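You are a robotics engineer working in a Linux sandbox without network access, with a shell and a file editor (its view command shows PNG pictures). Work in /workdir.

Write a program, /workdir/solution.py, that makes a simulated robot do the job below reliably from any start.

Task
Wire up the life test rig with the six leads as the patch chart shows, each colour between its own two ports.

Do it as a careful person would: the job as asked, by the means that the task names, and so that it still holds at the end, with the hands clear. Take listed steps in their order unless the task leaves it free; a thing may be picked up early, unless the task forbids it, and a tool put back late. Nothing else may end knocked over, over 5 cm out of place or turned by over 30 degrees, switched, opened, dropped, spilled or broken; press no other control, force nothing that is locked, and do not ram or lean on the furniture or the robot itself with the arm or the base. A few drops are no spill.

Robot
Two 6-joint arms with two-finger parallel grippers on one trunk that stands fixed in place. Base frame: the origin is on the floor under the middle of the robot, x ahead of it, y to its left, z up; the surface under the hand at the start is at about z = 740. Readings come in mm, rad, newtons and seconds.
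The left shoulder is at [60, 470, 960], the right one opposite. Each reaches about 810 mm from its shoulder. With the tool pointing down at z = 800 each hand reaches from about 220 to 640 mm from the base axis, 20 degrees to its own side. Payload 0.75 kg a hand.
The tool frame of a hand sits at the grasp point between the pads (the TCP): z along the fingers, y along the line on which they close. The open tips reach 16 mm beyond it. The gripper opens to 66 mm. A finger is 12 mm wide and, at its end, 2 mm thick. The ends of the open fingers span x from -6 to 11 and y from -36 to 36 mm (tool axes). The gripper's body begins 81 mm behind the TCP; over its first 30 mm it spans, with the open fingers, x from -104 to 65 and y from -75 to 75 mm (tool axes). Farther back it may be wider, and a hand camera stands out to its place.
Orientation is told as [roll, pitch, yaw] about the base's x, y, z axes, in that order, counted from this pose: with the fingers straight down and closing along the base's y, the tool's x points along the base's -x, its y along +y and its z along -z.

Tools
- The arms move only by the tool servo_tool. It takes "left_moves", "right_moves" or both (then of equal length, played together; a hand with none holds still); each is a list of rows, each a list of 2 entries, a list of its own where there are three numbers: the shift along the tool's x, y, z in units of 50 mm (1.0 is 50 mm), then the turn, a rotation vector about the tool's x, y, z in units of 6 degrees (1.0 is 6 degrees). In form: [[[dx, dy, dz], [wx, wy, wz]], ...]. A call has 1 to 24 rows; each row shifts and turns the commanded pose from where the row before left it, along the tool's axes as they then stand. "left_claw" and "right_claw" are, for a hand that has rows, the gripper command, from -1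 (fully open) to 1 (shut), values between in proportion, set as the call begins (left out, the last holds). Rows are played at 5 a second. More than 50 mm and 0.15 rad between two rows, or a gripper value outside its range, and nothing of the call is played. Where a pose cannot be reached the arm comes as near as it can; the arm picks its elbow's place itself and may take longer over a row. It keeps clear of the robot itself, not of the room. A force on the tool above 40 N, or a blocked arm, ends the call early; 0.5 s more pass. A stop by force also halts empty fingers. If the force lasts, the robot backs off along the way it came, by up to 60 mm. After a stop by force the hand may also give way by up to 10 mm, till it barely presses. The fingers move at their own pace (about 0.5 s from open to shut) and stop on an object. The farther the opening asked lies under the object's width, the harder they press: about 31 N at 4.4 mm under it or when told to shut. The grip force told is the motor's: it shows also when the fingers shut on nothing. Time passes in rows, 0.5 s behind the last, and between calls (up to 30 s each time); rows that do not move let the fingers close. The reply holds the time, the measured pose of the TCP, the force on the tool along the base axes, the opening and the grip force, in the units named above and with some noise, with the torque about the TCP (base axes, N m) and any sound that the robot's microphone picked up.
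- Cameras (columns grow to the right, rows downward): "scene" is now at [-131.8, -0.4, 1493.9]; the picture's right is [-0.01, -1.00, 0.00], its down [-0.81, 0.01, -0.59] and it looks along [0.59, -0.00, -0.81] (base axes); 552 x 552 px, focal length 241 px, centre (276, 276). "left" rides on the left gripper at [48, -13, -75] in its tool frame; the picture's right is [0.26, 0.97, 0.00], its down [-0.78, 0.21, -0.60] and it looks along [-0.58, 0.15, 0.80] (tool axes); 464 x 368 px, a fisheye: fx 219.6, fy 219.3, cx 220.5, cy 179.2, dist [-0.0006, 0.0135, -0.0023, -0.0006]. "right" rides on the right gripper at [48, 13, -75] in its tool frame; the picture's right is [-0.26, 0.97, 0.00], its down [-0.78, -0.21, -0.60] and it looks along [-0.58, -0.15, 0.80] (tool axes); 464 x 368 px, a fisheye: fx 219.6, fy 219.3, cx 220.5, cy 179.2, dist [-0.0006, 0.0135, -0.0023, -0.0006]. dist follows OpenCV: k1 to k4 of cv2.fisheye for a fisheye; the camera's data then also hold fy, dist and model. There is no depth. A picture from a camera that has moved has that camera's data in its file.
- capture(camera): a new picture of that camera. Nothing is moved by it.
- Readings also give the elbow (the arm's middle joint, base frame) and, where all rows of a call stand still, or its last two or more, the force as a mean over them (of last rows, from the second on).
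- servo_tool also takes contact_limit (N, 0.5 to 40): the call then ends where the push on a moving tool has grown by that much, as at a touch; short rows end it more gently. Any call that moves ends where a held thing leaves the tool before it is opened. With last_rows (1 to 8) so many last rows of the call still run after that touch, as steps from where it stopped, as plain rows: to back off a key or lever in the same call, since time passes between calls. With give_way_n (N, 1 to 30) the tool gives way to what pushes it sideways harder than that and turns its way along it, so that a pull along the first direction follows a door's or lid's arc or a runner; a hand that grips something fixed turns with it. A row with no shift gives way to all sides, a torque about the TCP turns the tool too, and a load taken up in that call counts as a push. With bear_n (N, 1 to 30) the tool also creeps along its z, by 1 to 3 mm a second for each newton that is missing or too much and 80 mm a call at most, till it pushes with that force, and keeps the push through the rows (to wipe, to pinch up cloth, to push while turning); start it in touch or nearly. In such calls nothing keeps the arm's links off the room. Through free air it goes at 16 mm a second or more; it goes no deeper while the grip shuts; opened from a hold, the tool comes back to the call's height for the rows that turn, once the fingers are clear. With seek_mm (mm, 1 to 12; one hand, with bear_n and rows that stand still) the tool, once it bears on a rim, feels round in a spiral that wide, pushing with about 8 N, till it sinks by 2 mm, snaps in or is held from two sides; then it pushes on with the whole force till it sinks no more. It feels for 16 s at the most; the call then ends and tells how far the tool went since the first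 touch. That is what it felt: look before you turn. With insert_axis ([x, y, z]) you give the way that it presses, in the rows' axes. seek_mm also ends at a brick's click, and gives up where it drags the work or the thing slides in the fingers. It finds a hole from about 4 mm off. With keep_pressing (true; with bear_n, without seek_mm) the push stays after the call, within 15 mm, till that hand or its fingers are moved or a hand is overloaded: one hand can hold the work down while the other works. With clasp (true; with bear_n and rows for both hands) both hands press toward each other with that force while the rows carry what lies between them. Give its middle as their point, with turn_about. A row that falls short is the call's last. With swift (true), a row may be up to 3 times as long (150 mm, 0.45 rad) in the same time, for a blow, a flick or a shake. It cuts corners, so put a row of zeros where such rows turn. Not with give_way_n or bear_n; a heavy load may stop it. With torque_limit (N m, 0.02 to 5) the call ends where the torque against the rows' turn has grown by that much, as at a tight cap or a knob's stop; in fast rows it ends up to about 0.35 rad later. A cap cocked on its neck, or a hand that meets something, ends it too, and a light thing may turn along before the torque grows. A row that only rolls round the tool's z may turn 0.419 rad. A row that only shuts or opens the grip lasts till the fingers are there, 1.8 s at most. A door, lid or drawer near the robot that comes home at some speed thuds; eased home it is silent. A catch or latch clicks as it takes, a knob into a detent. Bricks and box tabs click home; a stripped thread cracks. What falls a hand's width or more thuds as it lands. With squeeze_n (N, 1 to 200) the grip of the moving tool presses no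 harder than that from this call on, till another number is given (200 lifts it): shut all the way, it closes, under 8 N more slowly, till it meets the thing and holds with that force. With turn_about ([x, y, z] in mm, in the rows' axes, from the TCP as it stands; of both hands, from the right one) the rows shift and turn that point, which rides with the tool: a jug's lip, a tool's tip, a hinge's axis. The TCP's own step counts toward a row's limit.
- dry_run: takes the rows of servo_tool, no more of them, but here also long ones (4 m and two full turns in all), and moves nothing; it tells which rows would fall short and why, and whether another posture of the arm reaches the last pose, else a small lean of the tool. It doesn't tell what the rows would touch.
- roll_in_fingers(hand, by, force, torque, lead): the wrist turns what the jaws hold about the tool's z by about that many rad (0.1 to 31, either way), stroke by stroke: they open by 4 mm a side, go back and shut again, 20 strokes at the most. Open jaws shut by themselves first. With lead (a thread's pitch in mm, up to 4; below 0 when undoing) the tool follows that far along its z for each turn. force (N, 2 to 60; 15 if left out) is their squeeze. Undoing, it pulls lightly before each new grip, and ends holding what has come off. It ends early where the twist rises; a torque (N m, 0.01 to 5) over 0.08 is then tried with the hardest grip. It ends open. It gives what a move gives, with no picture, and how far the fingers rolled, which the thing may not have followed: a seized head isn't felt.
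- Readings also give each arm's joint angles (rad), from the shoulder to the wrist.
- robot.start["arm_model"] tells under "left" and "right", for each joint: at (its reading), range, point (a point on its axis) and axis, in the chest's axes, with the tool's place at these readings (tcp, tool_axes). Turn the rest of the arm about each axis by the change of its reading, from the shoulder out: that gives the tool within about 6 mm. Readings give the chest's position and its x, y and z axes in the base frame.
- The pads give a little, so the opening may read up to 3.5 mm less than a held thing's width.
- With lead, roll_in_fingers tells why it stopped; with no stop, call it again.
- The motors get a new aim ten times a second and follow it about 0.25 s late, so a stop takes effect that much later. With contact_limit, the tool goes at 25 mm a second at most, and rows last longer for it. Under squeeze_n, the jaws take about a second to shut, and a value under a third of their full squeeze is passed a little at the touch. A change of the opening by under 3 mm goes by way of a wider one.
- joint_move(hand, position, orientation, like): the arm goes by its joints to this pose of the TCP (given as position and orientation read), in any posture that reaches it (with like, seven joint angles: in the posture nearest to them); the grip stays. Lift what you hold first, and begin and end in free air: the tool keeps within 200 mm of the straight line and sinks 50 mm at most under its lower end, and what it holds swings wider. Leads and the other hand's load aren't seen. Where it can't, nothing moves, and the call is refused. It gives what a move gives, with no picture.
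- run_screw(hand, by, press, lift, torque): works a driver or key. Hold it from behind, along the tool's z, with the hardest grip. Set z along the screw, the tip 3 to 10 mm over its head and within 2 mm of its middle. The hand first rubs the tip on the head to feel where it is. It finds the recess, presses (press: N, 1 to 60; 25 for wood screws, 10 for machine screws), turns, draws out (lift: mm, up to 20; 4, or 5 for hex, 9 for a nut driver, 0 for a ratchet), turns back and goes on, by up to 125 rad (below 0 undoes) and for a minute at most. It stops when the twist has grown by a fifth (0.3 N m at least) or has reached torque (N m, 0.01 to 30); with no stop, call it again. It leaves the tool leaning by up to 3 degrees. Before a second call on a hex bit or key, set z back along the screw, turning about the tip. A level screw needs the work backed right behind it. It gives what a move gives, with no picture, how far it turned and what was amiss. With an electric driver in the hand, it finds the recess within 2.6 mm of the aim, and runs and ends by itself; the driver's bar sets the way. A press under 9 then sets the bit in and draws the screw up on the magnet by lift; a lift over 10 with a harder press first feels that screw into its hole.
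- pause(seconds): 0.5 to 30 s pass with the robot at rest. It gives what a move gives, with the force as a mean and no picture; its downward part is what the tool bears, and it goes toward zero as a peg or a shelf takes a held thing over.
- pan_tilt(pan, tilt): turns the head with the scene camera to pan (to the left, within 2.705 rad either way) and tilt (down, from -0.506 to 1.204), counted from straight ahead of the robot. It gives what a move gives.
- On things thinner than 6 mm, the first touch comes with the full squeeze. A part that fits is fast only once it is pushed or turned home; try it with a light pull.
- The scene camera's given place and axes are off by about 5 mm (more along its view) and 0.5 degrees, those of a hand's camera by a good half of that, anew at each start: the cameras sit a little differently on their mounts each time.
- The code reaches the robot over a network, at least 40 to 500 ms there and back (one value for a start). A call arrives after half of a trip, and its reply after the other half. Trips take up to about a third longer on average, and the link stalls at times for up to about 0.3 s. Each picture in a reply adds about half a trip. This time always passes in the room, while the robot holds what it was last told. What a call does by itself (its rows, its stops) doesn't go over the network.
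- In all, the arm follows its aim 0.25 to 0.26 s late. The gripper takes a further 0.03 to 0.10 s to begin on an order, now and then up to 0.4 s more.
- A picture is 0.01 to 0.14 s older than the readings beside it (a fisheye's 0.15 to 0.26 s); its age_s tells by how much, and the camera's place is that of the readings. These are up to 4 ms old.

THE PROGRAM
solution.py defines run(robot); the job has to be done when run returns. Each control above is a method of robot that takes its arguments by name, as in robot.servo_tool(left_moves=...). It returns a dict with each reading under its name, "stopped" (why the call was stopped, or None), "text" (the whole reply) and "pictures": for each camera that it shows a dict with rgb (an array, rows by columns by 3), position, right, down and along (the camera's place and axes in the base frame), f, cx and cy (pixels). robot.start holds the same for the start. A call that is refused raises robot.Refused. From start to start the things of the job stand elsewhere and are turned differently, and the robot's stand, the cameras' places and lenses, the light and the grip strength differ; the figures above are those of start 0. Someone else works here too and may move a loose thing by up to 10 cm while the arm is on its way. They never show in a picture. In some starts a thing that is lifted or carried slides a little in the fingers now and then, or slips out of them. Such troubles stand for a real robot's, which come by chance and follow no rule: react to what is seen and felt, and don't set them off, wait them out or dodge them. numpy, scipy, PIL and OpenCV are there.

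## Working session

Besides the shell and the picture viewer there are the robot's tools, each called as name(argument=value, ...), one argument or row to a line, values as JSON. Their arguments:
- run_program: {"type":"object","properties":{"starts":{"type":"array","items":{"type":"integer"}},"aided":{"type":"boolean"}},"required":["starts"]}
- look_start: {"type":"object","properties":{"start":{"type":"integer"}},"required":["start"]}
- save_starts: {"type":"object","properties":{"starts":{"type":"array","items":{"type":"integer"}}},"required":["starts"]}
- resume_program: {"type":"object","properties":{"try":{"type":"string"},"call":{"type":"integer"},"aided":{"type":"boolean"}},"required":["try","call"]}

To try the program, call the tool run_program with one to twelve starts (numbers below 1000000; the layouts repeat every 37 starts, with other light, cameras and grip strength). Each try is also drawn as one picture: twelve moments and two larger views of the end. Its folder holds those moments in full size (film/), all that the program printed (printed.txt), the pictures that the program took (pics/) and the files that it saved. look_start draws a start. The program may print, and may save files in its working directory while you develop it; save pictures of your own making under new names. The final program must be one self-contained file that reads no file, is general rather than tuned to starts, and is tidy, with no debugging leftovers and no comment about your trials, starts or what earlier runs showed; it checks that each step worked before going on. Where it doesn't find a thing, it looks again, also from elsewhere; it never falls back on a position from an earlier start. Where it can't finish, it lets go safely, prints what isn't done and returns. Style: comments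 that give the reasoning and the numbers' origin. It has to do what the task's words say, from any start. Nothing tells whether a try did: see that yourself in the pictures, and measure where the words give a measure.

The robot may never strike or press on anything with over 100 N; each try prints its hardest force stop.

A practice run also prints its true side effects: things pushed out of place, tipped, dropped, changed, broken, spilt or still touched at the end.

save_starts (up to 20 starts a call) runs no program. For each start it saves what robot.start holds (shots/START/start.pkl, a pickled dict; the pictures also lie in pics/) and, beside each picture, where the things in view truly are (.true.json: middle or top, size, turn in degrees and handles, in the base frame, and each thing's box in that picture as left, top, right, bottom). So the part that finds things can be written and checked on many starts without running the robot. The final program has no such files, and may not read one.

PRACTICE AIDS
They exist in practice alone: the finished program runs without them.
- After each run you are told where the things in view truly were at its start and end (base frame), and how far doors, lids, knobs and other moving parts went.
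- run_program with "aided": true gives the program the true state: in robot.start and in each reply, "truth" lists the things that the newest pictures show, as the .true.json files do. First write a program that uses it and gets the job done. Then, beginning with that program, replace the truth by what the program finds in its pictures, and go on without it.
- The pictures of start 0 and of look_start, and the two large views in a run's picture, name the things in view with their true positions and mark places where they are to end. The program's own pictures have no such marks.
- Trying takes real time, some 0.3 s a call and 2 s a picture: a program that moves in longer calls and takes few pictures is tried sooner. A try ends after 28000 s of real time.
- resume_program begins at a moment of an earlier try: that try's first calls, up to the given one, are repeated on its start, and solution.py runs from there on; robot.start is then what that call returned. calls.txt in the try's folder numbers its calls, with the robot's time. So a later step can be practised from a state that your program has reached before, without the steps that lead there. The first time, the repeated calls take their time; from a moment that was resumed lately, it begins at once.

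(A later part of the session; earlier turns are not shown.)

```bash
cd /workdir && cat src/k_job.py
```

```text
# ---------------------------------------------------------------------------
# The job. A lead is lifted whole by one plug, so that it comes free of the
# others, and let down where its second plug will be easy to take. Its rear
# port is served first and each box by the arm on its side: then no hand has to
# reach under or over a cable that is already in.
# ---------------------------------------------------------------------------
CABLE = 400.0
HANG = 455.0  # height of the hand at which the second plug swings 6 cm above the bench
TAUT = 385.0  # from the hand to the second plug, when it begins to follow
TETHER = 270.0  # how far from a seated plug its twin is carried or laid, so that the cable stays slack
WIDTH = 420.0  # other people's things begin 48 cm to either side of the rig's middle


class Job:
    def __init__(self, cell):
        self.cell, self.bench, self.arms = cell, cell.bench, cell.arms
        self.ground = None  # the bench as the head camera last saw it
        self.shunned = []  # places at which a plug could not be taken, or was laid in vain

    def sockets(self, colour, filled):
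        return [s for s in self.bench.sockets if s.colour == colour and s.filled == filled]

    def room(self, places):
        return np.min([box.distance(places) for box in self.bench.boxes], axis=0)

    def shunning(self, places):
        return sum(norm(places - place, axis=-1) < 25 for place in self.shunned)

    def floor(self):
        """A grid of the places on the bench where leads may be put."""
        near, far = self.cell.front + 40, self.bench.chart[0] - 40
        middle = np.mean([box.pose[1] for box in self.bench.boxes])
        return level_grid(((near + far) / 2, middle), ((far - near) / 2, WIDTH), TABLE + THICK / 2, 20.0)

    # ---- which port, by which arm ----

    def course(self, colour):
        """The lead's empty sockets in the order in which they are served, each with its arm: the one on
        the side of the lead's rear box (of the narrower, if it has two), wherever that reaches."""
        front, *rear = sorted(self.bench.boxes, key=lambda box: box.pose[0])
        home = min((s.box for s in self.bench.sockets if s.colour == colour), key=lambda box: (box is front, box.size[1]))
        arms = self.arms if home.pose[1] == max(box.pose[1] for box in rear) else self.arms[::-1]
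        course = []
        for socket in sorted(self.sockets(colour, False), key=lambda s: (s.box is front, norm(s.place - arms[0].shoulder))):
            able = [arm for arm in arms if upright_posture(self.bench, arm, socket) is not None]
            if not able:
                raise Trouble("no arm reaches the port")
            course.append((socket, able[0]))
        return course

    def order(self):
        """The leads from the middle of the rear row outward, so that each hand works away from its finished cables."""
        rear = sorted(self.bench.boxes, key=lambda box: box.pose[0])[1:]
        middle = np.mean([box.pose[1] for box in rear])
        ends = {}
        for socket in self.bench.sockets:
            ends.setdefault(socket.colour, []).extend([socket.place[1] - middle] * (socket.box in rear))
        return sorted(ends, key=lambda colour: (len(ends[colour]) < 2, sum(ends[colour]) > 0, abs(sum(ends[colour]))))

    # ---- finding a plug ----

    def inspect(self, colour, place, arms):
        """The plugs of a colour round a place, as a hand sees them from close by, and that ground."""
        for pitch, arm in itertools.product((10, -5, -20, -35), arms):
            q = self.cell.vantage(arm, place, 215, (pitch,), (0, 30, -30))
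            if q is not None:
                self.cell.travel(arm, q, opening=66)
                tag("inspect")
                ground = Ground(arm.look(), place, (85, 85), self.bench.solids + [Fingers(arm)])
                plugs = ground.plugs(colour)
                note("inspect", arm.side, place, [(p.place[:2], p.angle, p.score) for p in plugs])
                return [plug for plug in plugs if plug.score > 0.6 and self.room(plug.place) > 3], ground
        return [], None

    def search(self, colour, hint):
        """Give the plugs of a colour, one close look after another."""
        if hint and not self.cell.jolted:
            yield self.inspect(colour, *hint)
        self.ground = Ground(self.cell.overview(), (450, 30), (260, 600), self.bench.solids)
        candidates, tried = [plug for plug in self.ground.plugs(colour) if self.room(plug.place) > 0], []
        note("scene", colour, [(p.place[:2], p.angle, p.score) for p in candidates[:5]])
        for candidate in sorted(candidates, key=lambda plug: 0.05 * self.shunning(plug.place) - plug.score):
            near = all(norm(candidate.place - s.place) < CABLE for s in self.sockets(colour, True))
            if near and len(tried) < 4 and all(norm(candidate.place - place) > 50 for place in tried):
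                tried.append(candidate.place)
                yield self.inspect(colour, candidate.place, sorted(self.arms, key=lambda arm: norm(arm.shoulder - candidate.place)))

    # ---- planning ----

    def givers(self, plug):
        """The grasps in which a plug can be lifted at all, the most upright first."""
        grasps = [Grasp(arm, turn, rad(tilt)) for tilt in (10, -10, 25, -25, 37, -37) for turn in (0, np.pi) for arm in self.arms]
        return ([grasp for grasp in grasps if grasp.possible(self.bench, [plug.place], [plug.angle])[0]]
                or [grasp for grasp in grasps if grasp.possible(self.bench, [plug.place], [plug.angle], SPARE / 3, 0)[0]])

    def poses(self):
        """All ways for a plug to lie on the bench: a grid of places and angles."""
        grid, angles = self.floor(), np.arange(-np.pi, np.pi, np.pi / 12)
        return np.repeat(grid[:, :, None], len(angles), 2), np.broadcast_to(angles, (*grid.shape[:2], len(angles)))

    def chances(self, grasps, places, turns, wanted):
        """How likely one of these grasps will take a plug that is meant to lie so, for the `wanted` ones. When
        a plug is let go, the cable shifts it by some 10 mm and turns it by up to half a radian."""
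        fits, wanted = np.zeros(turns.shape, bool), ndimage.maximum_filter(wanted, (3, 3, 7), mode=("nearest", "nearest", "wrap"))
        for grasp in grasps:
            untried = wanted & ~fits
            fits[untried] = grasp.possible(self.bench, places[untried], turns[untried])
        return ndimage.gaussian_filter(fits * 1.0, (0.6, 0.6, 1.5), mode=("nearest", "nearest", "wrap"))

    def staging(self, plug, givers, taker):
        """Where to lay a plug so that the taker can bring it to a port, or at least can lift it if it could not
        so far. Gives the grasp for carrying it there and the plug as it is to lie, or None."""
        places, turns = self.poses()
        tips = places + (BODY / 2 + PIN) * heading(turns)
        room = np.minimum(self.room(places), self.room(tips))
        free = (room > 18) & (tips[..., 0] > self.cell.front + 25)
        free &= np.any([norm(places - arm.shoulder, axis=-1) < 750 for arm in {grasp.arm for grasp in givers}], axis=0)
        cost = (2 * np.maximum(55 - room, 0) + 0.1 * norm(places - plug.place, axis=-1)
                + 900 * self.ground.clutter(places, 20, plug.colour) + 300 * self.shunning(places))
        # The cable turns a plug till the pin points away from where it comes from.
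        anchors = self.sockets(plug.colour, True)
        for anchor in anchors:
            free &= norm(places - anchor.place, axis=-1) < TETHER + 25
            cost += 120 * wrap(turns - bearing(places - anchor.place)) ** 2
        for length in () if anchors else (60, 130, 200):
            behind = places - length * heading(turns)
            cost += 50 * (self.room(behind) < 5) + 50 * (behind[..., 0] < self.cell.front + 10)
        chances = self.chances([Grasp(taker)], places, turns, free)
        if all(grasp.arm is not taker for grasp in givers):
            chances = np.maximum(chances, 0.65 * self.chances([Grasp(taker, turn, 0.0) for turn in (0, np.pi)], places, turns, free))
        free &= chances > 0.05
        places, turns, cost = places[free], turns[free], (cost + 700 * (1 - chances))[free]
        least, best = np.inf, None
        for k, grasp in enumerate(givers):
            q, reached = grasp.arm.joints_for(*grasp.pose(places, turns))
            if anchors:
                # Spinning the wrist twists the cable.
                total = cost + 6 * (q[:, 5] - (grasp.arm.q if self.cell.held else grasp.joints(plug, 0))[5]) ** 2
            else:
                # The other plug is let down first, behind this one.
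                total = cost + np.maximum(norm(places - 200 * heading(turns) - grasp.arm.shoulder, axis=1) - 680, 0)
            total = np.where(reached, total + 3 * k, np.inf)
            worth = np.argsort(total)[:min(600, np.sum(total < least))]
            fits = worth[grasp.possible(self.bench, places[worth], turns[worth], room=8)]
            if len(fits):
                least, best = total[fits[0]], (grasp, Plug(plug.colour, places[fits[0]], turns[fits[0]], 1.0))
        note("staging", least)
        return best

    def landing(self, colour, arm, start, cost):
        """The best place to let down the second plug of a lead that hangs over `start`, given a cost for each place."""
        places = self.floor()
        reach = norm((places - arm.shoulder)[..., :2], axis=-1)
        # It swings and lands up to 4 cm off, and on its way it must not catch on a box.
        passing = np.min([self.room(start + (places - start) * t) for t in np.linspace(0.2, 1, 9)], axis=0)
        cost = (cost + 0.15 * np.maximum(85 - self.room(places), 0) ** 2 + 4 * np.maximum(self.cell.front + 85 - places[..., 0], 0)
                + 900 * self.ground.clutter(places, 30, colour) + 2 * np.maximum(-passing, 0) + 5 * np.maximum(reach - 640, 0))
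        note("landing", cost.min())
        return places.reshape(-1, 3)[cost.argmin()]

    def landing_for_port(self, colour, arm, start, socket, taker):
        """Where the second plug is best left while the first goes into a socket, for the taker to fetch it."""
        places, turns = self.poses()
        out = (places[:, :, 0] - socket.place) * [1, 1, 0]
        outward = np.abs(wrap(turns - bearing(out)[..., None])) <= np.pi / 24
        cost = 700 * (1 - (self.chances([Grasp(taker)], places, turns, outward) * outward).max(-1))
        cost += 9 * np.maximum(norm(out, axis=-1) - 310, 0) + 1.5 * np.maximum(250 - norm(out, axis=-1), 0)
        # The cable is to run neither under the hand nor over another box.
        back = bearing(-arm.pose(upright_posture(self.bench, arm, socket))[1][:, 2])
        cost += 200 * np.maximum(0.9 - np.abs(wrap(bearing(out) - back)), 0)
        for t in (0.4, 0.6, 0.8):
            cost += 25 * sum(box.distance(socket.place + t * out) < 0 for box in self.bench.boxes if box is not socket.box)
        return self.landing(colour, arm, start, cost)

    def landing_behind(self, arm, start, laid):
        """Where the second plug is best left when the first is to lie like this: with the cable straight behind."""
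        out = self.floor() - laid.place
        cost = 150 * wrap(bearing(-out) - laid.angle) ** 2 + 0.8 * np.abs(norm(out, axis=-1) - 330)
        return self.landing(laid.colour, arm, start, cost + 100 * np.maximum(1 - self.room(laid.place + out / 2) / 20, 0))

    def plan(self, plugs, ground, taker):
        """Choose a plug and a grasp. Gives them with the plug as it is to be laid first, or with None to go straight on."""
        options = []
        for plug in plugs:
            beside = plug.place + corners((-12, -4, 4), (-13, -9, 0, 9, 13), (0,)) @ rot_z(plug.angle).T
            cost = 3 * (1 - plug.score) + 5 * ground.clutter(beside, 2, plug.colour).mean() + 0.8 * self.shunning(plug.place)
            direct = Grasp(taker).possible(self.bench, [plug.place], [plug.angle], SPARE / 2, 4)[0]
            options += [(cost, plug, True)] * bool(direct) + [(cost + 1.5, plug, False)]
        for _, plug, direct in sorted(options, key=lambda option: option[0]):
            staged = (Grasp(taker), None) if direct else self.staging(plug, self.givers(plug), taker)
            if staged:
                return plug, *staged
        return None

    # ---- taking, carrying and laying ----

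    def touch_down(self, grasp, plug):
        """Lower the fingertips on to the bench, so that their height is certain, and stop pressing.
        Gives how far above the bench they stand."""
        arm = grasp.arm
        stopped = arm.move(grasp.joints(plug, 20), step=15) or arm.move(grasp.joints(plug, 8), step=15)
        if not stopped and (arm.pose()[0] - grasp.pose(plug.place, plug.angle)[0])[2] < 14:
            arm.move(grasp.joints(plug, -6), step=5)
        arm.play([arm.rest()])
        miss = arm.pose()[0] - grasp.pose(plug.place, plug.angle)[0]
        note("touch", miss @ rot_z(plug.angle))
        return miss[2]

    def pick(self, grasp, plug):
        """Take a plug. Gives the grip, or None if it will do for carrying only."""
        arm, doubted = grasp.arm, self.shunning(plug.place)
        self.shunned.append(plug.place)
        for _ in range(3):
            self.cell.travel(arm, grasp.joints(plug, HOVER), opening=JAWS)
            tag("hover")
            seen = Ground(arm.look(), plug.place, (22, 22), self.bench.solids + [Fingers(arm)]).plugs(plug.colour)
            note("hover", [(((p.place - plug.place) @ rot_z(plug.angle))[:2], wrap(p.angle - plug.angle), p.score) for p in seen])
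            # Glare can hide a plug from so close; if it was found here twice, the fingers will tell.
            if not seen and not doubted:
                raise Trouble("the plug is gone")
            before, plug = plug, min(seen or [plug], key=lambda other: norm(other.place - plug.place))
            if not grasp.possible(self.bench, [plug.place], [plug.angle], 0, -3)[0]:
                raise Trouble("the plug lies otherwise than it seemed")
            if norm(plug.place - before.place) < 12 and abs(wrap(plug.angle - before.angle)) < 0.25:
                break
        height = self.touch_down(grasp, plug)
        # The bench's height is known to 3 mm; a cable is 4 mm thick, and another plug 13.
        if height > 9:
            arm.move(grasp.joints(plug, HOVER), step=15)
            raise Trouble("something lies under the fingers")
        arm.play([arm.aim], opening=0)
        # The pads give by 1 mm on a plug. A cable beside it adds 4 mm, and is left lying if the fingers
        # close higher up; a plug on its edge measures 17 mm.
        firm = 10 < arm.reading("opening") < 14 and height < 5
        if arm.reading("opening") >= 14:
            arm.play([arm.aim], opening=JAWS)
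            arm.move(grasp.joints(plug, 14), step=15)
            arm.move(grasp.joints(plug, height + 5), step=5)
            arm.play([arm.aim], opening=0)
        if not 10 < arm.reading("opening") < 18.5:
            width = arm.reading("opening")
            arm.play([arm.aim], opening=JAWS)
            arm.move(grasp.joints(plug, HOVER), step=15)
            raise Trouble(f"the fingers closed to {width} mm, not on a plug")
        self.shunned.pop()
        self.cell.held = grasp
        if not (firm and grasp.for_plugging):
            return None
        grip = grasp.grip(plug, *arm.pose())
        tag("grip", grip)
        first = grip  # DEV
        grip, contrast = measure_grip(arm.look(), *arm.pose(), grip, (6, 3.5))
        note("grip", first.tip, grip.tip, grip.along, contrast)
        return grip

    def hang(self, place):
        """Hold the lead up so that its second plug hangs over a place."""
        grasp = self.cell.held
        arm, out = grasp.arm, (place - grasp.arm.shoulder) * [1, 1, 0]
        # The stiff cable bows out from the plug's tail: away from the arm, or toward it if the camera is on that side.
        reach = np.clip(norm(out) - (75 if grasp.turn == 0 else -25), 240, 590)
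        for pitch in (-0.5, -0.7, -0.9, -1.1):
            q, reached = arm.joints_for(np.r_[(arm.shoulder + reach * unit(out))[:2], TABLE + HANG], tool_axes(bearing(out), pitch), SPARE / 2)
            if reached:
                return self.cell.travel(arm, q)
        raise Trouble("the lead cannot be lifted here")

    def paying_out(self, start, landing, end):
        """Lift the whole lead where it lies and carry it over a landing place. Gives the way on to above
        `end`, along which the second plug touches down and is drawn straight."""
        way = unit((end - landing) * [1, 1, 0])
        self.hang(start)
        self.hang(landing - 25 * way)
        tag("hang")  # DEV
        self.cell.link.capture("scene")  # DEV
        tcp, last = self.cell.held.arm.pose()[0], norm((end - landing)[:2])
        bow = (tcp - landing + 25 * way) * [1, 1, 0]
        return [landing + length * way + bow * (1 - length / last) + UP * max(np.sqrt(max(TAUT ** 2 - length ** 2, 0)) - 25, CRUISE - TABLE)
                for length in np.linspace(25, last, 4)]

    def overhead(self, anchor, end, beyond=0.0):
        """Places on an arch over the lead's seated plug. Carried along it, the cable is lifted clear and
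        cannot catch on the other plugs. By going `beyond` the end, its slack falls away from the arm."""
        arm = self.cell.held.arm
        aside = np.cross(UP, unit((end - anchor.place) * [1, 1, 0]))
        places = np.linspace(arm.pose()[0], end + beyond * aside * np.sign(aside @ (end - arm.shoulder)), 6)[1:] * [1, 1, 0]
        if self.room(places).min() > 20:
            return []
        heights = np.sqrt(np.maximum(TETHER ** 2 - norm((places - anchor.place)[:, :2], axis=1) ** 2, 0))
        return list(places + UP * np.maximum(anchor.place[2] + BODY + heights, CRUISE)[:, None])

    def lay(self, laid):
        grasp = self.cell.held
        arm, anchors, start = grasp.arm, self.sockets(laid.colour, True), grasp.arm.pose()[0]
        self.shunned.append(laid.place)
        via = self.overhead(anchors[0], laid.place) if anchors else self.paying_out(start, self.landing_behind(arm, start, laid), laid.place)
        # Coming in along the pin draws the cable straight, so that it does not turn the plug afterwards.
        behind = Plug(laid.colour, laid.place - 45 * heading(laid.angle), laid.angle, 1.0)
        first = behind if grasp.possible(self.bench, [behind.place], [behind.angle], room=12)[0] else laid
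        self.cell.travel(arm, grasp.joints(first, HOVER), via=via[:-1])
        self.touch_down(grasp, laid)
        arm.play([arm.aim], opening=JAWS)
        self.cell.held = None
        self.shunned.pop()
        arm.move(grasp.joints(laid, HOVER), step=15)

    def lay_ready(self, colour, taker):
        """Lay the held plug where the taker can grip it afresh. Gives where to look for it."""
        grasp = self.cell.held
        plan = self.staging(Plug(colour, grasp.arm.pose()[0], 0.0, 1.0), [grasp], taker)
        if not plan:
            raise Trouble("no room to lay the plug")
        note("lay", plan[1].place[:2], plan[1].angle)
        self.lay(plan[1])
        return plan[1].place, [taker, grasp.arm]

    def let_go(self, colour):
        """Free the hand after trouble. Gives where to look for the plug, if it was laid down in good order."""
        for _ in range(2):
            if self.cell.held and self.cell.held.arm.reading("opening") > 8:
                try:
                    return self.lay_ready(colour, self.cell.held.arm)
                except Trouble as trouble:
                    note("TROUBLE laying", trouble)
        if self.cell.held:
            arm, self.cell.held = self.cell.held.arm, None
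            arm.play([arm.rest()], opening=JAWS)
        return None

    # ---- the whole ----

    def advance(self, colour, hint):
        """Plug in one plug of a lead, or lay it ready. Gives where to look next, if that is known."""
        for plugs, ground in self.search(colour, hint):
            (socket, taker), *later = self.course(colour)
            plan = self.plan(plugs, ground, taker)
            if plan:
                break
        else:
            raise Trouble("no plug to be had")
        plug, grasp, laid = plan
        note("plan", str(socket), grasp.arm.side, plug.place[:2], plug.angle, grasp.tilt, laid and (laid.place[:2], laid.angle, taker.side))
        grip = self.pick(grasp, plug)
        if laid:
            self.lay(laid)
            return laid.place, [taker, grasp.arm]
        if not grip:
            return self.lay_ready(colour, taker)
        if later:
            landing = self.landing_for_port(colour, taker, plug.place, socket, later[0][1])
            note("land at", landing)
            via, hint = self.paying_out(plug.place, landing, socket.place), (landing, [later[0][1], taker])
        else:
            via, hint = self.overhead(self.sockets(colour, True)[0], socket.place, 55), None
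        insertion = Insertion(self.cell, taker, socket, grip)
        note("insert", insertion.posture)
        insertion.approach(via)
        insertion.run()
        return hint

    def wire(self, colour):
        hint, troubles = None, 0
        self.shunned = []
        for _ in range(12):
            if not self.sockets(colour, False) or troubles > 4:
                return
            note("==", colour)
            try:
                hint = self.advance(colour, hint)
            except Trouble as trouble:
                note("TROUBLE", trouble)
                troubles += 1
                hint = self.let_go(colour)

    def work(self):
        for _ in range(2):
            for colour in self.order():
                self.wire(colour)
        self.cell.overview()
```

```bash
cd /workdir && cat src/i_cell.py src/j_insert.py
```

```text
# ---------------------------------------------------------------------------
# Moving about, and getting to know the bench.
# ---------------------------------------------------------------------------
CRUISE = TABLE + 195  # the fingers pass over the arches of the leads that are in


class Cell:
    """The robot at its bench. One arm works at a time while the other is parked."""

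    def __init__(self, link, boxes):
        self.link, self.bench = link, Bench(boxes)
        self.arms = [Arm(link, "left"), Arm(link, "right")]
        self.parked = set()
        self.head_shift = np.zeros(6)  # what the head camera's given pose is off by
        self.front = None  # x of the bench's front edge
        self.held = None  # the grasp in which a plug is held
        self.jolted = False  # whether something has happened that may have shifted a box

    def park_pose(self, arm):
        # Above and beside the leads: out of the other arm's way and out of the head camera's view.
        return arm.joints_for(np.array([290.0, -500.0 * arm.sign, 1020.0]), tool_axes(0))[0]

    def park(self, arm):
        if arm not in self.parked:
            self.travel(arm, self.park_pose(arm))
            self.parked.add(arm)

    def raised(self, arm, q):
        tcp, axes = arm.pose(q)
        if tcp[2] > CRUISE - 10:
            return q
        above = np.r_[tcp[:2], CRUISE]
        straight, reached = arm.joints_for(above, axes, spare=0)
        return straight if reached and norm(straight - q) < 0.9 else arm.bring(q, np.zeros(3), above)

    def routes(self, arm, goal, via):
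        """Ways to a goal, the best first: straight if it is near, else up, across and down; by nearer
        and higher places if the chart or the stand is in the way."""
        (a, a_axes), (b, b_axes) = arm.pose(), arm.pose(goal)
        up, down = self.raised(arm, arm.q), self.raised(arm, goal)
        detours = [[np.r_[min(a[0], b[0]) - back, (a[1] + b[1]) / 2, max(CRUISE + 30, (a[2] + b[2]) / 2)]] for back in (0, 90)]
        if not via and norm((a - b)[:2]) < 90 and norm(goal - arm.q) < 1.2 and min(a[2], b[2]) < TABLE + 80:
            yield [goal]
        for places in [via] * bool(via) + [[]] + detours:
            between = [arm.passing(q, place) for q, place in zip(np.linspace(up, down, len(places) + 2)[1:], places)]
            route = [arm.q, up, *[q for q in between if q is not None], down, goal]
            yield [q for before, q in zip(route, route[1:]) if q is not before] or [goal]

    def room(self, arm, route, opening):
        """The least clearance of the hand on a route from where it stands."""
        way = [arm.q] + [q for a, b in zip([arm.q, *route], route) for q in arm.way(a, b, 45)]
        return self.bench.clearance(arm, *map(np.array, zip(*map(arm.pose, way))), opening).min()

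    def travel(self, arm, goal, opening=None, via=()):
        for other in self.arms:
            if other is not arm:
                self.park(other)
        self.parked.discard(arm)
        width = int(max(arm.reading("opening"), opening or 0) / 4 + 1) * 4
        if arm.adrift:
            note("adrift")
            arm.move(self.raised(arm, arm.q))
            arm.jump(arm.q)
        for dodge in ([-70, 0, 5], [-30, -70 * arm.sign, 5], [-30, 70 * arm.sign, 5], None):
            start, best = arm.q, (-np.inf, None)
            enough = min(25, *[self.bench.clearance(arm, *arm.pose(q), width) - 3 for q in (start, goal)])
            for route in self.routes(arm, goal, list(via)):
                best = max(best, (self.room(arm, route, width), route), key=lambda option: option[0])
                if best[0] >= enough:
                    break
            if best[0] < min(enough, 0):
                raise Trouble("no free way for the hand")
            stopped = arm.move(*best[1], step=32 if self.held else 44, opening=opening)
            if self.held and arm.reading("opening") < 8:
                raise Trouble("the plug slipped out of the fingers")
            if not stopped:
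                # Friction and sag keep a joint within 0.05 rad of its aim.
                arm.adrift |= np.abs(arm.aim - arm.q - LEAD.mean(0)).max() > 0.06
                return
            note("travel stopped", stopped)
            # Most likely a cable has caught. Pulling on would drag a box, so go back, and slip out on the level.
            self.jolted = True
            passed = np.argmin([norm(arm.pose(q)[0] - arm.pose()[0]) for q in best[1]])
            arm.move(*best[1][:passed][::-1], start)
            if self.held or dodge is None:
                break
            tcp, axes = arm.pose()
            aside = arm.passing(arm.q, tcp + rot_z(bearing(tcp - arm.shoulder)) @ dodge)
            if aside is not None and self.room(arm, [aside], width) > min(enough, 2):
                arm.move(aside, step=15)
        raise Trouble(stopped)

    def vantage(self, arm, target, distance, pitches, turns):
        """Joint angles from which the hand camera sees a place past its own fingers; None if there are none."""
        camera, sight = np.array([48, 13 * arm.sign, -75]), unit(np.array([-0.2, 0, 1]))
        for pitch, turn in itertools.product(pitches, turns):
            axes = tool_axes(bearing(target - arm.shoulder) - arm.sign * rad(turn), rad(pitch))
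            tcp = target - axes @ (camera + distance * sight)
            q, reached = arm.joints_for(tcp, axes)
            if reached and self.bench.clearance(arm, tcp, axes, 68) > 25:
                return q
        return None

    def head_view(self):
        for arm in self.arms:
            self.park(arm)
        return View(self.link.capture("scene")).moved(self.head_shift)

    def overview(self):
        """A picture of the bench by the head camera. The boxes are measured anew if one has moved."""
        view = self.head_view()
        for box in self.bench.boxes:
            score, pose = spot_box(view, box, box.pose, (25, 25, 0.09))
            # A panel under its leads still correlates by 0.5, and is placed to 3 mm and 0.04 rad.
            if score < 0.4 or norm(pose[:2] - box.pose[:2]) > 7 or abs(pose[2] - box.pose[2]) > 0.07:
                note("MOVED", box.name, score, pose - box.pose)
                self.jolted = True
        if self.jolted:
            for box in self.bench.boxes:
                box.pose = spot_box(view, box, box.pose, (150, 150, 0.51))[1]
            self.bench.rebuild()
            self.survey()
            view = self.head_view()
        return view

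    def survey(self):
        """Place the boxes and both arms to a millimetre, from eight close looks."""
        bench, self.jolted = self.bench, False
        survey, (front, *rear) = Survey(bench.boxes, self.arms), sorted(bench.boxes, key=lambda box: box.pose[0])
        # The hand keeps above the arches of the leads.
        distance = 240 if any(socket.filled for socket in bench.sockets) else 200
        for arm in self.arms:
            near, far = sorted(rear, key=lambda box: arm.sign * box.pose[1])
            middles = [box.to_base(np.zeros(3)) for box in (front, near, far)]
            for target, pitches, turns in ((middles[0], (10, 0, -10, -20, -30), (45, 30)), (middles[1], (-10, -20, -30), (-10, 0)),
                                           ((middles[1] + middles[2]) / 2, (-45, -55), (25, 35, 15)), (middles[0], (-45, -55), (-25, -35, 0, 25))):
                q = self.vantage(arm, target, distance, pitches, turns)
                if q is not None:
                    self.travel(arm, q, opening=66)
                    tag("survey")
                    located = locate(arm.look(), bench.boxes, 8, 0.08)
                    note("survey", located and len(located[1]))
                    if located:
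                        survey.add(arm, *located[:2])
                        survey.fit(5)
        if len({sight[0] for sight in survey.sights}) < len(self.arms):
            raise Trouble("the hands do not see the boxes")
        survey.fit()
        shift = np.mean([box.pose for box in bench.boxes] - survey.first, axis=0)[:2]
        self.head_shift[:2] += shift
        bench.chart[:2] += shift
        bench.rebuild()
        note("boxes", [box.pose for box in bench.boxes], "shift", self.head_shift[:2], [arm.error for arm in self.arms])

    def prepare(self):
        bench = self.bench
        for arm in self.arms:
            arm.jump(self.park_pose(arm))
            self.parked.add(arm)
        self.link.call("pan_tilt", pan=0.0, tilt=0.94)
        self.link.call("pause", seconds=0.5)
        view = self.head_view()
        for box in bench.boxes:
            score, box.pose = spot_box(view, box)
            note(box.name, score, box.pose)
        front, *rear = sorted(bench.boxes, key=lambda box: box.pose[0])
        score, bench.chart = spot_chart(view, np.mean([box.pose for box in rear], axis=0))
        self.front = front_edge(view, front.pose[0] - 75)
        note("chart", score, bench.chart, "front", self.front)
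        bench.rebuild()
        colours, ports = chart_evidence(view, bench.chart, bench.boxes)
        rows = [list(BARS)[k] for k in best_match(colours)[0]]
        for end, k in enumerate(best_match(ports)[0]):
            bench.sockets[k].colour = rows[end // 2]
        self.survey()
# ---------------------------------------------------------------------------
# Plugging in. A port takes the pin from about 1.5 mm off, and a joint that is
# asked for a small step sticks and then slips by more than that. So turn and
# elbow are set above the panel, and the shoulder alone brings the pin down.
# ---------------------------------------------------------------------------
SHOULDER = np.eye(6)[1]
ABOVE = 12.0  # height of the pin for looking and lining up; the arm's height scatters by 3 mm
# How far the shoulder's aim lies above that of a descent, for it to stand and to rise.
STANDING, RISING = 0.018, 0.04


class PinGuess:
    """How far the pin may truly be from where it seems, ahead of the camera and to its left. A picture
    tells the direction to the pin but not its distance; each miss of the port narrows that down."""

    def __init__(self, ray):
        self.axes, self.slope = rot_z(bearing(ray)), -ray[2] / norm(ray[:2])
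        self.offsets = level_grid((0, 0), (8, 3), 0, 0.25)
        self.odds = np.exp(-0.5 * np.sum(((self.offsets[..., :2] + [0.5, 0]) / [2.2, 0.8]) ** 2, -1))
        self.touches = 0

    def best(self):
        # The port's mouth and the scatter of a descent together spread a try over about 1 mm.
        return self.axes @ self.offsets.reshape(-1, 3)[ndimage.gaussian_filter(self.odds, 4, mode="constant").argmax()]

    def missed(self, seeming):
        """Take in that the pin stood on the panel when it seemed to be this far from the port."""
        apart = norm((seeming @ self.axes + self.offsets)[..., :2], axis=-1)
        # A pin that is farther along the line of sight is also lower. On the rim it sinks by up to 0.8 mm.
        height = seeming[2] - self.slope * self.offsets[..., 0] + 0.8 * np.exp(-(apart / 2.6) ** 2)
        # All touches share the error of the plug's outline, so later ones tell less.
        self.touches += 1
        self.odds *= (1 - 0.9 * np.exp(-(apart / 1.4) ** 4)) * (0.02 + np.exp(-0.5 * (height / 0.8) ** 2)) ** (1 / self.touches ** 2)


class Insertion:
    """The way of a held plug into a socket. `goal` is the socket's place as this arm's readings count."""

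    def __init__(self, cell, arm, socket, grip):
        self.cell, self.arm, self.socket, self.grip, self.goal = cell, arm, socket, grip, socket.place
        self.posture = upright_posture(cell.bench, arm, socket)
        self.lead = LEAD[1].copy()  # aim less reading: after a stroke, and for the shoulder after a descent
        self.view = None  # the latest picture
        self.snaps = cell.link.snaps

    def tip(self, q=None):
        return self.arm.point(self.grip.tip, q)

    def depth(self):
        return (self.goal - self.tip())[2]

    def snapped(self):
        return self.cell.link.snaps > self.snaps

    def swung(self, q, height):
        """These joint angles with the shoulder turned so that the pin is this high above the panel."""
        tip = self.tip(q)
        return q + SHOULDER * (tip[2] - self.goal[2] - height) / norm((tip - self.arm.shoulder)[:2])

    def play(self, way, **options):
        stopped = self.arm.play(way, **options)
        if self.arm.reading("opening") < 8:
            raise Trouble("the plug slipped out of the fingers")
        return stopped

    def approach(self, via=()):
        upright = self.arm.bring(self.posture, self.grip.tip, self.goal, self.grip.along, -UP, (1, 1, 1, 0.3, 1, 1))
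        self.cell.travel(self.arm, self.swung(upright, ABOVE + 3), via=via)
        self.lead[1] = np.clip(self.arm.lead[1, 1], -0.016, 0.0)
        self.snaps = self.cell.link.snaps
        self.sight((7, 2))

    def seen_goal(self):
        """Take a picture, and give the socket's place by the print on its box; None if too little of that shows."""
        tag(self.socket.colour, self.grip)
        self.view, box = self.arm.look(), self.socket.box
        for boxes, shift, turn in ((self.cell.bench.boxes, 2, 0.015), ([box], 3, 0.03), (self.cell.bench.boxes, 4, 0.04)):
            located = locate(self.view, boxes, shift, turn, box)
            if located and sum(match[0] is box for match in located[1]) >= 2:
                note("  marks", len(located[1]), shift)
                return self.view.position + self.view.axes @ located[0].axes.T @ (self.socket.place - located[0].position)
        return None

    def sight(self, slack):
        """Look at plug and panel in one picture, so that the arm's own errors drop out."""
        goal = self.seen_goal()
        if goal is None or norm(goal - self.socket.place) > 9:
            note("  unseen", goal)
            self.cell.jolted = True
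            raise Trouble("the panel is not where it was")
        self.goal = goal
        self.grip, contrast = measure_grip(self.view, *self.arm.pose(), self.grip, slack)
        note("sight goal", self.goal - self.socket.place, "tip", self.grip.tip, contrast, "off", self.off(self.tip()))

    def off(self, p):  # DEV
        return (p - self.goal) @ rot_z(bearing(self.arm.pose()[1][:, 2]))  # DEV

    def line_up(self, target, tolerance=0.7):
        """Set turn and elbow so that the shoulder will swing the pin on to a place on the panel.

        A stroke that is run again ends within about 0.7 mm of the same place, so it is repeated
        with its end corrected by a part of what it missed.
        """
        arm, back = self.arm, np.array([-0.014, 0, -0.026, 0, 0, 0])
        for k in range(7):
            miss = self.tip(self.swung(arm.q, 0)) - target
            note("  miss", self.off(miss + self.goal)[:2], -self.depth())
            if norm(miss[:2]) < tolerance + 0.15 * k and self.depth() < -3:
                return
            want = self.swung(arm.bring(arm.q, self.grip.tip, target), ABOVE - 2)
            if k:
                self.lead[[0, 2]] = np.clip(self.lead + 0.65 * (want - arm.q), LEAD[1] - 0.02, LEAD[1] + 0.02)[[0, 2]]
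            aim = np.r_[(want + self.lead)[:3] - STANDING * SHOULDER[:3], arm.aim[3:]]
            first = aim + SHOULDER * np.interp(want[1] - arm.q[1], (-0.006, -0.003, 0.008, 0.012), (STANDING - RISING, 0, 0, STANDING))
            if self.play([first + back] * 2 + [aim + back * t for t in (0.55, 0.3, 0.1, 0)]):
                self.cell.jolted = True
                raise Trouble("the hand met something")
        if norm((self.tip(self.swung(arm.q, 0)) - target)[:2]) > 4:
            raise Trouble("something holds the hand off the port")

    def lower(self, force):
        """Bring the pin down by the shoulder alone, till it presses with about this force. Gives how far
        the aims lie from the joints but for that force."""
        arm = self.arm
        aim = arm.aim.copy()
        aim[1] = arm.pushing(self.swung(arm.q, 0), self.grip.tip, -force * UP)[1] + self.lead[1]
        rest = arm.aim - arm.q
        self.play([arm.aim + (aim - arm.aim) * t for t in (0.45, 0.65, 0.8, 0.9, 1)])
        rest[1] = self.lead[1]
        note("  entry", self.off(self.tip()))
        return rest

    def push(self, rest, drift):
        """Push, harder step by step, till the plug snaps in (at about 9 N) or sinks no more.

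        A plug pivots in the fingers, and jams in the port once it leans. So the hand is held over the port:
        where it entered, but for the share `drift` of its offset, which is put down to the plug's lean.
        """
        arm, force, trim = self.arm, 6.0, 0.0
        forward = unit(arm.pose()[1][:, 2] * [1, 1, 0])
        entry = (self.tip() - self.goal) @ forward
        for _ in range(8):
            before, tip, snapped = self.depth(), self.tip(), self.snapped()
            miss = entry * np.interp(before, (3, 7), (1, 1 - drift)) - (tip - self.goal) @ forward
            trim = np.clip(trim + 0.6 * miss, -2.5, 2.5) if before > 2 else 0.0
            place = tip - 3 * UP * (before > 1.5) + (miss + trim) * forward
            aim = arm.pushing(arm.bring(arm.q, self.grip.tip, place, self.grip.along, -UP, np.ones(6)), self.grip.tip, -force * UP)
            stopped = self.play(list(np.linspace(arm.aim, aim + rest - [0, 0, 0.004, 0, 0, 0], 3)[1:]))
            note("  push", force, self.off(self.tip()), stopped or "")
            if snapped or stopped or not -2 < self.depth() < PIN + 4:
                return
            if self.snapped():
                force = max(force + 2, 11)
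            elif self.depth() < before + 0.8 and force >= (9 if self.depth() < 3 else 15):
                return
            else:
                force = min(force + 3, 15)

    def ease(self):
        """Stop pressing, and hold the plug so lightly for a moment that the port sets it straight."""
        self.play([self.arm.rest()] * 2)
        try:
            self.play([self.arm.aim] * 4, opening=0, squeeze_n=1.5)
        finally:
            self.arm.play([self.arm.aim] * 2, opening=0, squeeze_n=200)
        note("  eased", self.off(self.tip()))

    def pull(self):
        """Draw the pin straight out. Gives False if the plug holds against a light pull."""
        arm = self.arm
        self.play([arm.rest()] * 2)
        # An aim 26 mm above the soft arm pulls with 10 to 15 N.
        for _ in range(3):
            if self.depth() > -4:
                above = np.r_[self.tip()[:2], self.goal[2] + ABOVE]
                arm.move(arm.bring(arm.q, self.grip.tip, above, self.grip.along, -UP, np.ones(6)), step=6)
                note("  pull", self.off(self.tip()))
        return self.depth() < 8

    def sweep(self):
        """Wipe cables off the port with the pin: to either side, then away from the arm. Each stroke
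        passes 5 mm beside the hole, and ends where the plug's body clears what it has pushed."""
        arm, outward = self.arm, unit((self.goal - self.arm.shoulder) * [1, 1, 0])
        for turn in (np.pi / 2, -np.pi / 2, 0):
            way, beside = rot_z(turn) @ outward, -5 * (outward if turn else np.cross(UP, outward))
            self.line_up(self.goal + beside - 6 * way, 1.5)
            self.lower(2)
            if self.depth() < 2:
                stroke = [arm.bring(arm.q, self.grip.tip, self.tip() + length * way) for length in range(4, 27, 4)]
                self.play([arm.aim + q - arm.q for q in stroke if self.cell.bench.clearance(arm, *arm.pose(q), 12) > 0] or [arm.aim])
                note("  swept", self.off(self.tip()))
            arm.move(self.swung(arm.q, ABOVE))

    def standing(self, goal):
        """How far the plug's body stands above the panel, given that its pin is in the port."""
        measure = measure_grip(self.view, *self.arm.pose(), self.grip, (3, 1))[0]
        ray = self.arm.point(measure.tip) - self.view.position
        return PIN + self.view.position[2] + ray[2] * norm((goal - self.view.position)[:2]) / norm(ray[:2]) - goal[2]

    def run(self):
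        arm, swept = self.arm, False
        guess = PinGuess(self.tip() - self.view.position)
        for attempt in range(6):
            self.line_up(self.goal - guess.best())
            rest = self.lower(3)
            self.push(rest, 0.4)
            for _ in range(2):
                if not self.snapped() and 6 < self.depth() < PIN + 4:
                    self.ease()
                    self.push(rest, 0.0)
            depth = self.depth()
            if self.snapped():
                self.play([arm.rest()])
            goal = self.seen_goal()
            goal = self.goal if goal is None else goal
            note("PECK", attempt, self.snapped(), depth, "seen", (self.tip() - goal) @ guess.axes, guess.best() @ guess.axes, "standing", self.standing(goal))
            if self.snapped():
                return self.release()
            if -2.5 < depth < 3.5:
                guess.missed(self.tip() - goal)
                continue
            if not self.pull():
                note("FAST")
                return self.release()
            if swept or depth > PIN + 4:
                break
            # Neither on the panel nor home: a cable lies under the pin or under the body.
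            self.sweep()
            self.sight((5, 1))
            swept, guess = True, PinGuess(self.tip() - self.view.position)
        arm.move(self.swung(arm.q, ABOVE))
        raise Trouble("the plug does not go in")

    def release(self):
        arm = self.arm
        self.socket.filled = True
        self.play([arm.rest()])
        arm.play([arm.aim], opening=22)
        self.cell.held = None
        # The fingers leave along themselves, so that they slide out from under the cable.
        tcp, axes = arm.pose()
        arm.move(arm.bring(arm.q, np.zeros(3), tcp - 40 * axes[:, 2] + 15 * UP), step=15)
```

```bash
cd /workdir && cat src/a_geom.py src/b_arm.py
```

```text
import base64
import functools
import itertools

import cv2
import numpy as np
from scipy import ndimage
from scipy.optimize import least_squares, linear_sum_assignment, minimize
from scipy.spatial import ConvexHull
from scipy.spatial.transform import Rotation

# ---------------------------------------------------------------------------
# Geometry. Lengths are in mm and angles in rad, in the base frame.
# ---------------------------------------------------------------------------
rad = np.radians
norm = np.linalg.norm
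UP = np.array([0.0, 0.0, 1.0])
TABLE = 740.0  # height of the bench top


def rot_x(a):
    return np.array([[1, 0, 0], [0, np.cos(a), -np.sin(a)], [0, np.sin(a), np.cos(a)]])


def rot_y(a):
    return np.array([[np.cos(a), 0, np.sin(a)], [0, 1, 0], [-np.sin(a), 0, np.cos(a)]])


def rot_z(a):
    return np.array([[np.cos(a), -np.sin(a), 0], [np.sin(a), np.cos(a), 0], [0, 0, 1]])


def rot_of(vector):
    return cv2.Rodrigues(np.array(vector, float))[0]


def vector_of(rotation):
    return Rotation.from_matrix(rotation).as_rotvec()


def wrap(a):
    return (a + np.pi) % (2 * np.pi) - np.pi


def unit(v):
    return v / (norm(v, axis=-1, keepdims=True) + 1e-12)


def heading(a):
    return np.stack([np.cos(a), np.sin(a), np.zeros_like(a, float)], -1)


def bearing(v):
    return np.arctan2(v[..., 1], v[..., 0])


def tool_axes(yaw, pitch=0.0, roll=0.0):
    """The tool's axes, as columns, for an orientation as the robot tells it."""
    return rot_z(yaw) @ rot_y(pitch) @ rot_x(roll) @ np.diag([-1.0, 1.0, -1.0])


class View:
    """A picture with its lens, seen from a pose (axes: right, down, along)."""

    def __init__(self, picture, position=None, axes=None):
        self.picture = picture
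        self.rgb = picture["rgb"]
        if position is None:
            position = picture["position"]
            u, _, vt = np.linalg.svd(np.array([picture[k] for k in ("right", "down", "along")]).T)
            axes = u @ vt
        self.position, self.axes = np.array(position, float), axes
        self.focal = np.array([picture["f"], picture.get("fy", picture["f"])])
        self.centre = np.array([picture["cx"], picture["cy"]])
        self.dist = picture["dist"] if picture.get("model") == "fisheye" else None

    def moved(self, change):
        """The same picture from a pose shifted by change[:3] and turned by change[3:]."""
        return View(self.picture, self.position + change[:3], rot_of(change[3:]) @ self.axes)

    def stretch(self, angle):
        a, k = angle * angle, self.dist
        return 1 + a * (k[0] + a * (k[1] + a * (k[2] + a * k[3])))

    def pixels(self, points):
        v = (np.asarray(points, float) - self.position) @ self.axes
        if self.dist is None:
            return self.centre + self.focal * v[..., :2] / np.maximum(v[..., 2:], 1e-3)
        r = np.hypot(v[..., :1], v[..., 1:2]) + 1e-9
        angle = np.minimum(np.arctan2(r, v[..., 2:]), 1.7)
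        return self.centre + self.focal * v[..., :2] * (angle * self.stretch(angle) / r)

    def rays(self, pixels):
        p = (np.asarray(pixels, float) - self.centre) / self.focal
        if self.dist is None:
            return unit(np.concatenate([p, np.ones_like(p[..., :1])], -1)) @ self.axes.T
        r = np.hypot(p[..., :1], p[..., 1:]) + 1e-9
        angle = r
        for _ in range(4):
            angle = r / self.stretch(angle)
        return np.concatenate([p * np.sin(angle) / r, np.cos(angle)], -1) @ self.axes.T

    def on_level(self, pixels, z):
        """Where the pixels' rays meet the level plane at height z."""
        d = self.rays(pixels)
        return self.position + d * (z - self.position[2]) / np.minimum(d[..., 2:], -1e-3)

    def shows(self, pixels, margin=0):
        """Which pixels lie in the picture; a fisheye's image circle ends 1.1 rad off its axis."""
        size = np.array(self.rgb.shape[1::-1])
        ok = np.all((pixels >= margin) & (pixels <= size - 1 - margin), -1)
        if self.dist is not None:
            ok &= norm(pixels - self.centre, axis=-1) < 1.1 * self.focal[0] - margin
        return ok

    def sample(self, image, points):
        """Values of an image at a two-dimensional array of points in space."""
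        uv = self.pixels(points).astype(np.float32)
        return cv2.remap(image, uv, None, cv2.INTER_LINEAR, borderMode=cv2.BORDER_REPLICATE)

    def grey(self):
        return self.rgb.astype(np.float32).mean(2)


class Solid:
    """A convex thing, given by its corners."""

    def __init__(self, corners):
        self.planes = np.unique(ConvexHull(corners).equations.round(6), axis=0)

    def heights(self, points):
        return np.asarray(points) @ self.planes[:, :3].T + self.planes[:, 3]

    def gap(self, points):
        """How far points lie outside, at least."""
        return functools.reduce(np.maximum, (points @ plane[:3] + plane[3] for plane in self.planes))

    def hides(self, eye, points, margin=0.0):
        start, end = self.heights(eye) - margin, self.heights(points) - margin
        crossing = start / np.where(np.abs(start - end) < 1e-9, 1e-9, start - end)
        enters = np.where(start > 0, np.where(end > 0, 2, crossing), 0).max(-1)
        leaves = np.where((start <= 0) & (end > 0), crossing, 1).min(-1)
        return enters < leaves


def corners(xs, ys, zs):
    return np.array(list(itertools.product(xs, ys, zs)), float)
# ---------------------------------------------------------------------------
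# The arms: turn, shoulder, elbow, then a roll-pitch-roll wrist. Link lengths
# and ranges are those of robot.start["arm_model"].
# ---------------------------------------------------------------------------
UPPER_ARM, FOREARM, HAND = 305.9, 300.0, 199.7
CRANK = np.arctan2(60, 300)  # the elbow sits 60 mm off the upper arm's line
# The elbow is straight at 0.2 rad; near there its friction reads as a force that stops the arm.
LOWEST = np.array([-3.0, -1.75, 0.55, -2.9, 0.27, -3.02])
HIGHEST = np.array([3.0, 1.17, 3.05, 2.9, 2.16, 3.02])
# What a plan keeps clear of those limits, so that a closer look may still shift a pose by 15 mm.
SPARE = np.array([0.1, 0.06, 0.18, 0.1, 0.07, 0.12])
# How far a joint's aim runs ahead of it when it turns backward and forward (friction and sag).
LEAD = np.array([[-3, -45, -10, -6, -6, -6], [3, -3, 2, 6, 6, 6]]) / 1000
STIFFNESS = np.array([130, 190, 400, 100, 130, 50.0])  # N m per rad, from how far pushed joints give
# Spread of what the readings get wrong: six joint zeros, the shoulder's place, and the camera's
# place and turn on its mount.
ARM_SPREAD = np.r_[0.01, 0.02, 0.03, 0.08, 0.05, 0.05, [3.0] * 3, [3.0] * 3, [0.007] * 3]


def chain(q):
    """The TCP (from the shoulder), the tool's axes, and each joint's place and axis."""
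    turn = rot_z(q[0])
    elbow = turn @ rot_y(q[1] + CRANK)[:, 2] * UPPER_ARM
    fore = turn @ rot_y(q[1] + q[2])
    wrist = elbow + fore[:, 2] * FOREARM
    rolled = fore @ rot_z(q[3])
    axes = rolled @ rot_y(q[4]) @ rot_z(q[5])
    places = np.array([np.zeros(3), np.zeros(3), elbow, wrist, wrist, wrist])
    spins = np.array([UP, turn[:, 1], turn[:, 1], fore[:, 2], rolled[:, 1], axes[:, 2]])
    return wrist + axes[:, 2] * HAND, axes, places, spins


def posture(tcp, axes):
    """Joint angles for one or many tool poses (from the shoulder), wrist bent forward; NaN if out of reach."""
    wrist = tcp - axes[..., 2] * HAND
    r = norm(wrist, axis=-1)
    r = np.where((r > 60) & (r < UPPER_ARM + FOREARM - 1), r, np.nan)
    lift = np.arccos((UPPER_ARM ** 2 + r * r - FOREARM ** 2) / (2 * UPPER_ARM * r))
    bend = np.arccos((r * r - UPPER_ARM ** 2 - FOREARM ** 2) / (2 * UPPER_ARM * FOREARM))
    turn, shoulder, elbow = bearing(wrist), np.arccos(wrist[..., 2] / r) - lift - CRANK, bend + CRANK
    pitch = (shoulder + elbow)[..., None]
    side, fore = heading(turn + np.pi / 2), np.sin(pitch) * heading(turn) + np.cos(pitch) * UP
    m = np.stack([np.cross(side, fore), side, fore], -2) @ axes
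    return np.stack([turn, shoulder, elbow, bearing(m[..., 2]), np.arccos(np.clip(m[..., 2, 2], -1, 1)),
                     np.arctan2(m[..., 2, 1], -m[..., 2, 0])], -1)


class Trouble(Exception):
    """A step did not work out; the job goes on from a fresh look."""


class Link:
    """The robot, with its newest readings and a count of the snaps that it has heard."""

    def __init__(self, robot):
        self.robot, self.readings, self.snaps = robot, robot.start, 0

    def call(self, name, **arguments):
        try:
            reply = getattr(self.robot, name)(**arguments)
        except self.robot.Refused as refusal:
            raise Trouble(f"the robot refused {name}: {refusal}") from None
        if "left_position" in reply:
            self.readings = reply
        self.snaps += any(line.startswith("heard") and "snap" in line for line in reply.get("text", "").splitlines())
        return reply

    def capture(self, camera):
        return self.call("capture", camera=camera)["pictures"][camera]


class Arm:
    """One arm. Joint angles are as read; poses are true ones, corrected by `error`."""

    def __init__(self, link, side):
        self.link, self.side = link, side
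        self.sign = 1 if side == "right" else -1
        self.shoulder = np.add(link.readings["chest position"], link.readings["arm_model"][side]["point"][1])
        self.error = np.zeros(len(ARM_SPREAD))
        self.lead = LEAD.copy()
        self.update()
        self.aim = self.q.copy()
        self.adrift = False  # whether the robot's commanded pose may differ from `aim`

    def reading(self, name):
        return self.link.readings[f"{self.side}_{name}"]

    def update(self):
        """Take the joint angles from the readings, sharpened by the steadier reading of the pose."""
        j = self.reading("joint angles")
        q = np.array([self.sign * j[0], j[1], j[3], self.sign * j[4], j[5], self.sign * j[6]])
        roll, pitch, yaw = self.reading("orientation")
        tcp, axes, places, spins = chain(q)
        jac = np.c_[np.cross(spins, tcp - places), HAND * spins].T
        miss = np.r_[self.reading("position") - self.shoulder - tcp, HAND * vector_of(tool_axes(yaw, pitch, roll) @ axes.T)]
        self.q = q + np.linalg.solve(jac.T @ jac + 50 ** 2 * np.eye(6), jac.T @ miss)

    def pose(self, q=None, error=None):
        error = self.error if error is None else error
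        tcp, axes = chain((self.q if q is None else q) + error[:6])[:2]
        return self.shoulder + error[6:9] + tcp, axes

    def point(self, local, q=None):
        tcp, axes = self.pose(q)
        return tcp + np.asarray(local) @ axes.T

    def view(self, picture, q=None, error=None):
        """A picture of this hand's camera, from where the camera truly was."""
        q, error = self.q if q is None else q, self.error if error is None else error
        told, (told_tcp, told_axes), (tcp, axes) = View(picture), chain(q)[:2], self.pose(q, error)
        mount = (told.position - self.shoulder - told_tcp) @ told_axes + error[9:12]
        return View(picture, tcp + axes @ mount, axes @ rot_of(error[12:]) @ told_axes.T @ told.axes)

    def look(self):
        # A picture can be 0.26 s older than the readings, so the arm must have come to rest.
        self.play([self.aim])
        return self.view(self.link.capture(self.side))

    def joints_for(self, tcp, axes, spare=SPARE):
        """Joint angles for one or many tool poses, and whether the arm reaches them."""
        q = posture(tcp - self.shoulder - self.error[6:9], axes) - self.error[:6]
        return q, np.all((q > LOWEST + spare) & (q < HIGHEST - spare), -1)

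    def bring(self, q, local, place, along=None, toward=None, ease=(1, 1, 1, 0, 0, 0)):
        """Change q little, so that a point of the tool gets to a place, and its line `along` points
        `toward`. `ease` tells how freely each joint may take part. Near the stretched wrist, where
        the plugs go in, this stays tame while a full pose would spin the forearm."""
        q, ease = np.array(q, float), np.array(ease, float)
        for _ in range(12):
            tcp, axes, places, spins = chain(q + self.error[:6])
            point = tcp + axes @ local
            jac, miss = np.cross(spins, point - places).T, place - self.shoulder - self.error[6:9] - point
            if along is not None:
                jac = np.r_[jac, 100 * np.cross(spins, axes @ along).T]
                miss = np.r_[miss, 100 * (toward - axes @ along)]
            jac = jac * ease
            step = ease * np.linalg.solve(jac.T @ jac + 9 * np.eye(6), jac.T @ miss)
            q += step * min(1, 0.3 / (np.abs(step).max() + 1e-9))
            if np.abs(step).max() < 1e-4:
                break
        return q

    def passing(self, q, place):
        """Joint angles like q with the TCP at a place, the wrist straightened as far as that needs; or None."""
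        for bend in np.linspace(q[4], 0.4, 5):
            there = self.bring(np.r_[q[:4], bend, q[5]], np.zeros(3), place)
            if np.all((there > LOWEST) & (there < HIGHEST)) and norm(self.pose(there)[0] - place) < 5:
                return there
        return None

    def way(self, start, goal, step=30.0):
        """Joint angles from start to goal: the wrist turns evenly while the TCP goes straight."""
        a, b = self.pose(start)[0], self.pose(goal)[0]
        count = int(max(norm(b - a) / step, norm(goal - start) / 0.14)) + 1
        while True:
            way = [self.bring(start + (goal - start) * t, np.zeros(3), a + (b - a) * t) for t in np.arange(1, count) / count]
            way = [q if q[2] > LOWEST[2] - 0.1 else start + (goal - start) * (i + 1) / count for i, q in enumerate(way)]
            if self.strain([start] + way + [goal]) < 1:
                return way + [goal]
            count += 1 + count // 5

    @staticmethod
    def rows(way):
        poses = [chain(q)[:2] for q in way]
        return [[list((p1 - p0) @ r0 / 50), list(vector_of(r0.T @ r1) / rad(6))]
                for (p0, r0), (p1, r1) in zip(poses, poses[1:])]

    def strain(self, way):
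        """The longest row of a way, as a share of what is safe: 1 unit (50 mm) and 1.43 units (0.15 rad) are allowed."""
        return np.max(norm(self.rows(way), axis=2) / [0.95, 1.35])

    def play(self, way, opening=None, **options):
        """Aim at these joint angles in turn. Gives why the arm was stopped, or None."""
        way = [q for a, b in zip([self.aim, *way], way) for q in np.linspace(a, b, 2 + int(self.strain([a, b]) ** 1.3))[1:]]
        if opening is not None:
            options[self.side + "_claw"] = 1 - opening / 33
        for first in range(0, len(way), 24):
            part = list(way[first:first + 24])
            reply = self.link.call("servo_tool", **{self.side + "_moves": self.rows([self.aim] + part)}, **options)
            self.update()
            self.aim = np.array(self.q if reply["stopped"] else part[-1])
            self.adrift |= "out of reach" in reply["text"]
            if reply["stopped"]:
                return reply["stopped"]
        return None

    def jump(self, q):
        """Go by the robot's own joint_move. Rows count from the commanded pose, which the robot
        does not tell; after this move it is known."""
        tcp, axes = chain(q)[:2]
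        yaw, pitch, roll = Rotation.from_matrix(axes @ tool_axes(0)).as_euler("ZYX")
        stopped = self.link.call("joint_move", hand=self.side, position=list(self.shoulder + tcp), orientation=[roll, pitch, yaw],
                                 like=[self.sign * q[0], q[1], 0.0, q[2], self.sign * q[3], q[4], self.sign * q[5]])["stopped"]
        self.update()
        self.aim, self.adrift = np.array(self.q if stopped else q), False

    def move(self, *goals, step=30.0, **options):
        """Go through these joint angles; at the last, each joint is aimed beyond its goal by what
        friction holds back. Gives why the arm was stopped, or None."""
        change = goals[-1] - ([self.q] + list(goals))[-2]
        side, joints = (change > 0).astype(int), np.arange(6)
        moving = (np.abs(change) > 0.0006) | (len(goals) > 1)
        aims = [self.aim] + [q + self.lead.mean(0) for q in goals[:-1]] + [np.where(moving, goals[-1] + self.lead[side, joints], self.aim)]
        stopped = self.play([q for a, b in zip(aims, aims[1:]) for q in self.way(a, b, step)], **options)
        if not stopped:
            moving &= np.abs(change) > 0.01 * (len(goals) > 1)
            seen = np.clip(self.aim - self.q, LEAD[side, joints] - 0.015, LEAD[side, joints] + 0.015)
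            self.lead[side[moving], joints[moving]] = seen[moving]
        return stopped

    def pushing(self, q, local, force):
        """The aim at which the arm, standing at q, puts this force (N) on a point of the tool."""
        tcp, axes, places, spins = chain(q)
        return q + np.cross(spins, tcp + axes @ local - places) @ force / 1000 / STIFFNESS

    def rest(self):
        """Aim where the arm stands, so that it stops pressing on what it touches."""
        self.lead = LEAD.copy()
        reach = norm(chain(self.q)[0][:2])
        return self.q + [0, -0.02 * reach / 650, -0.004, 0, 0, 0]
```

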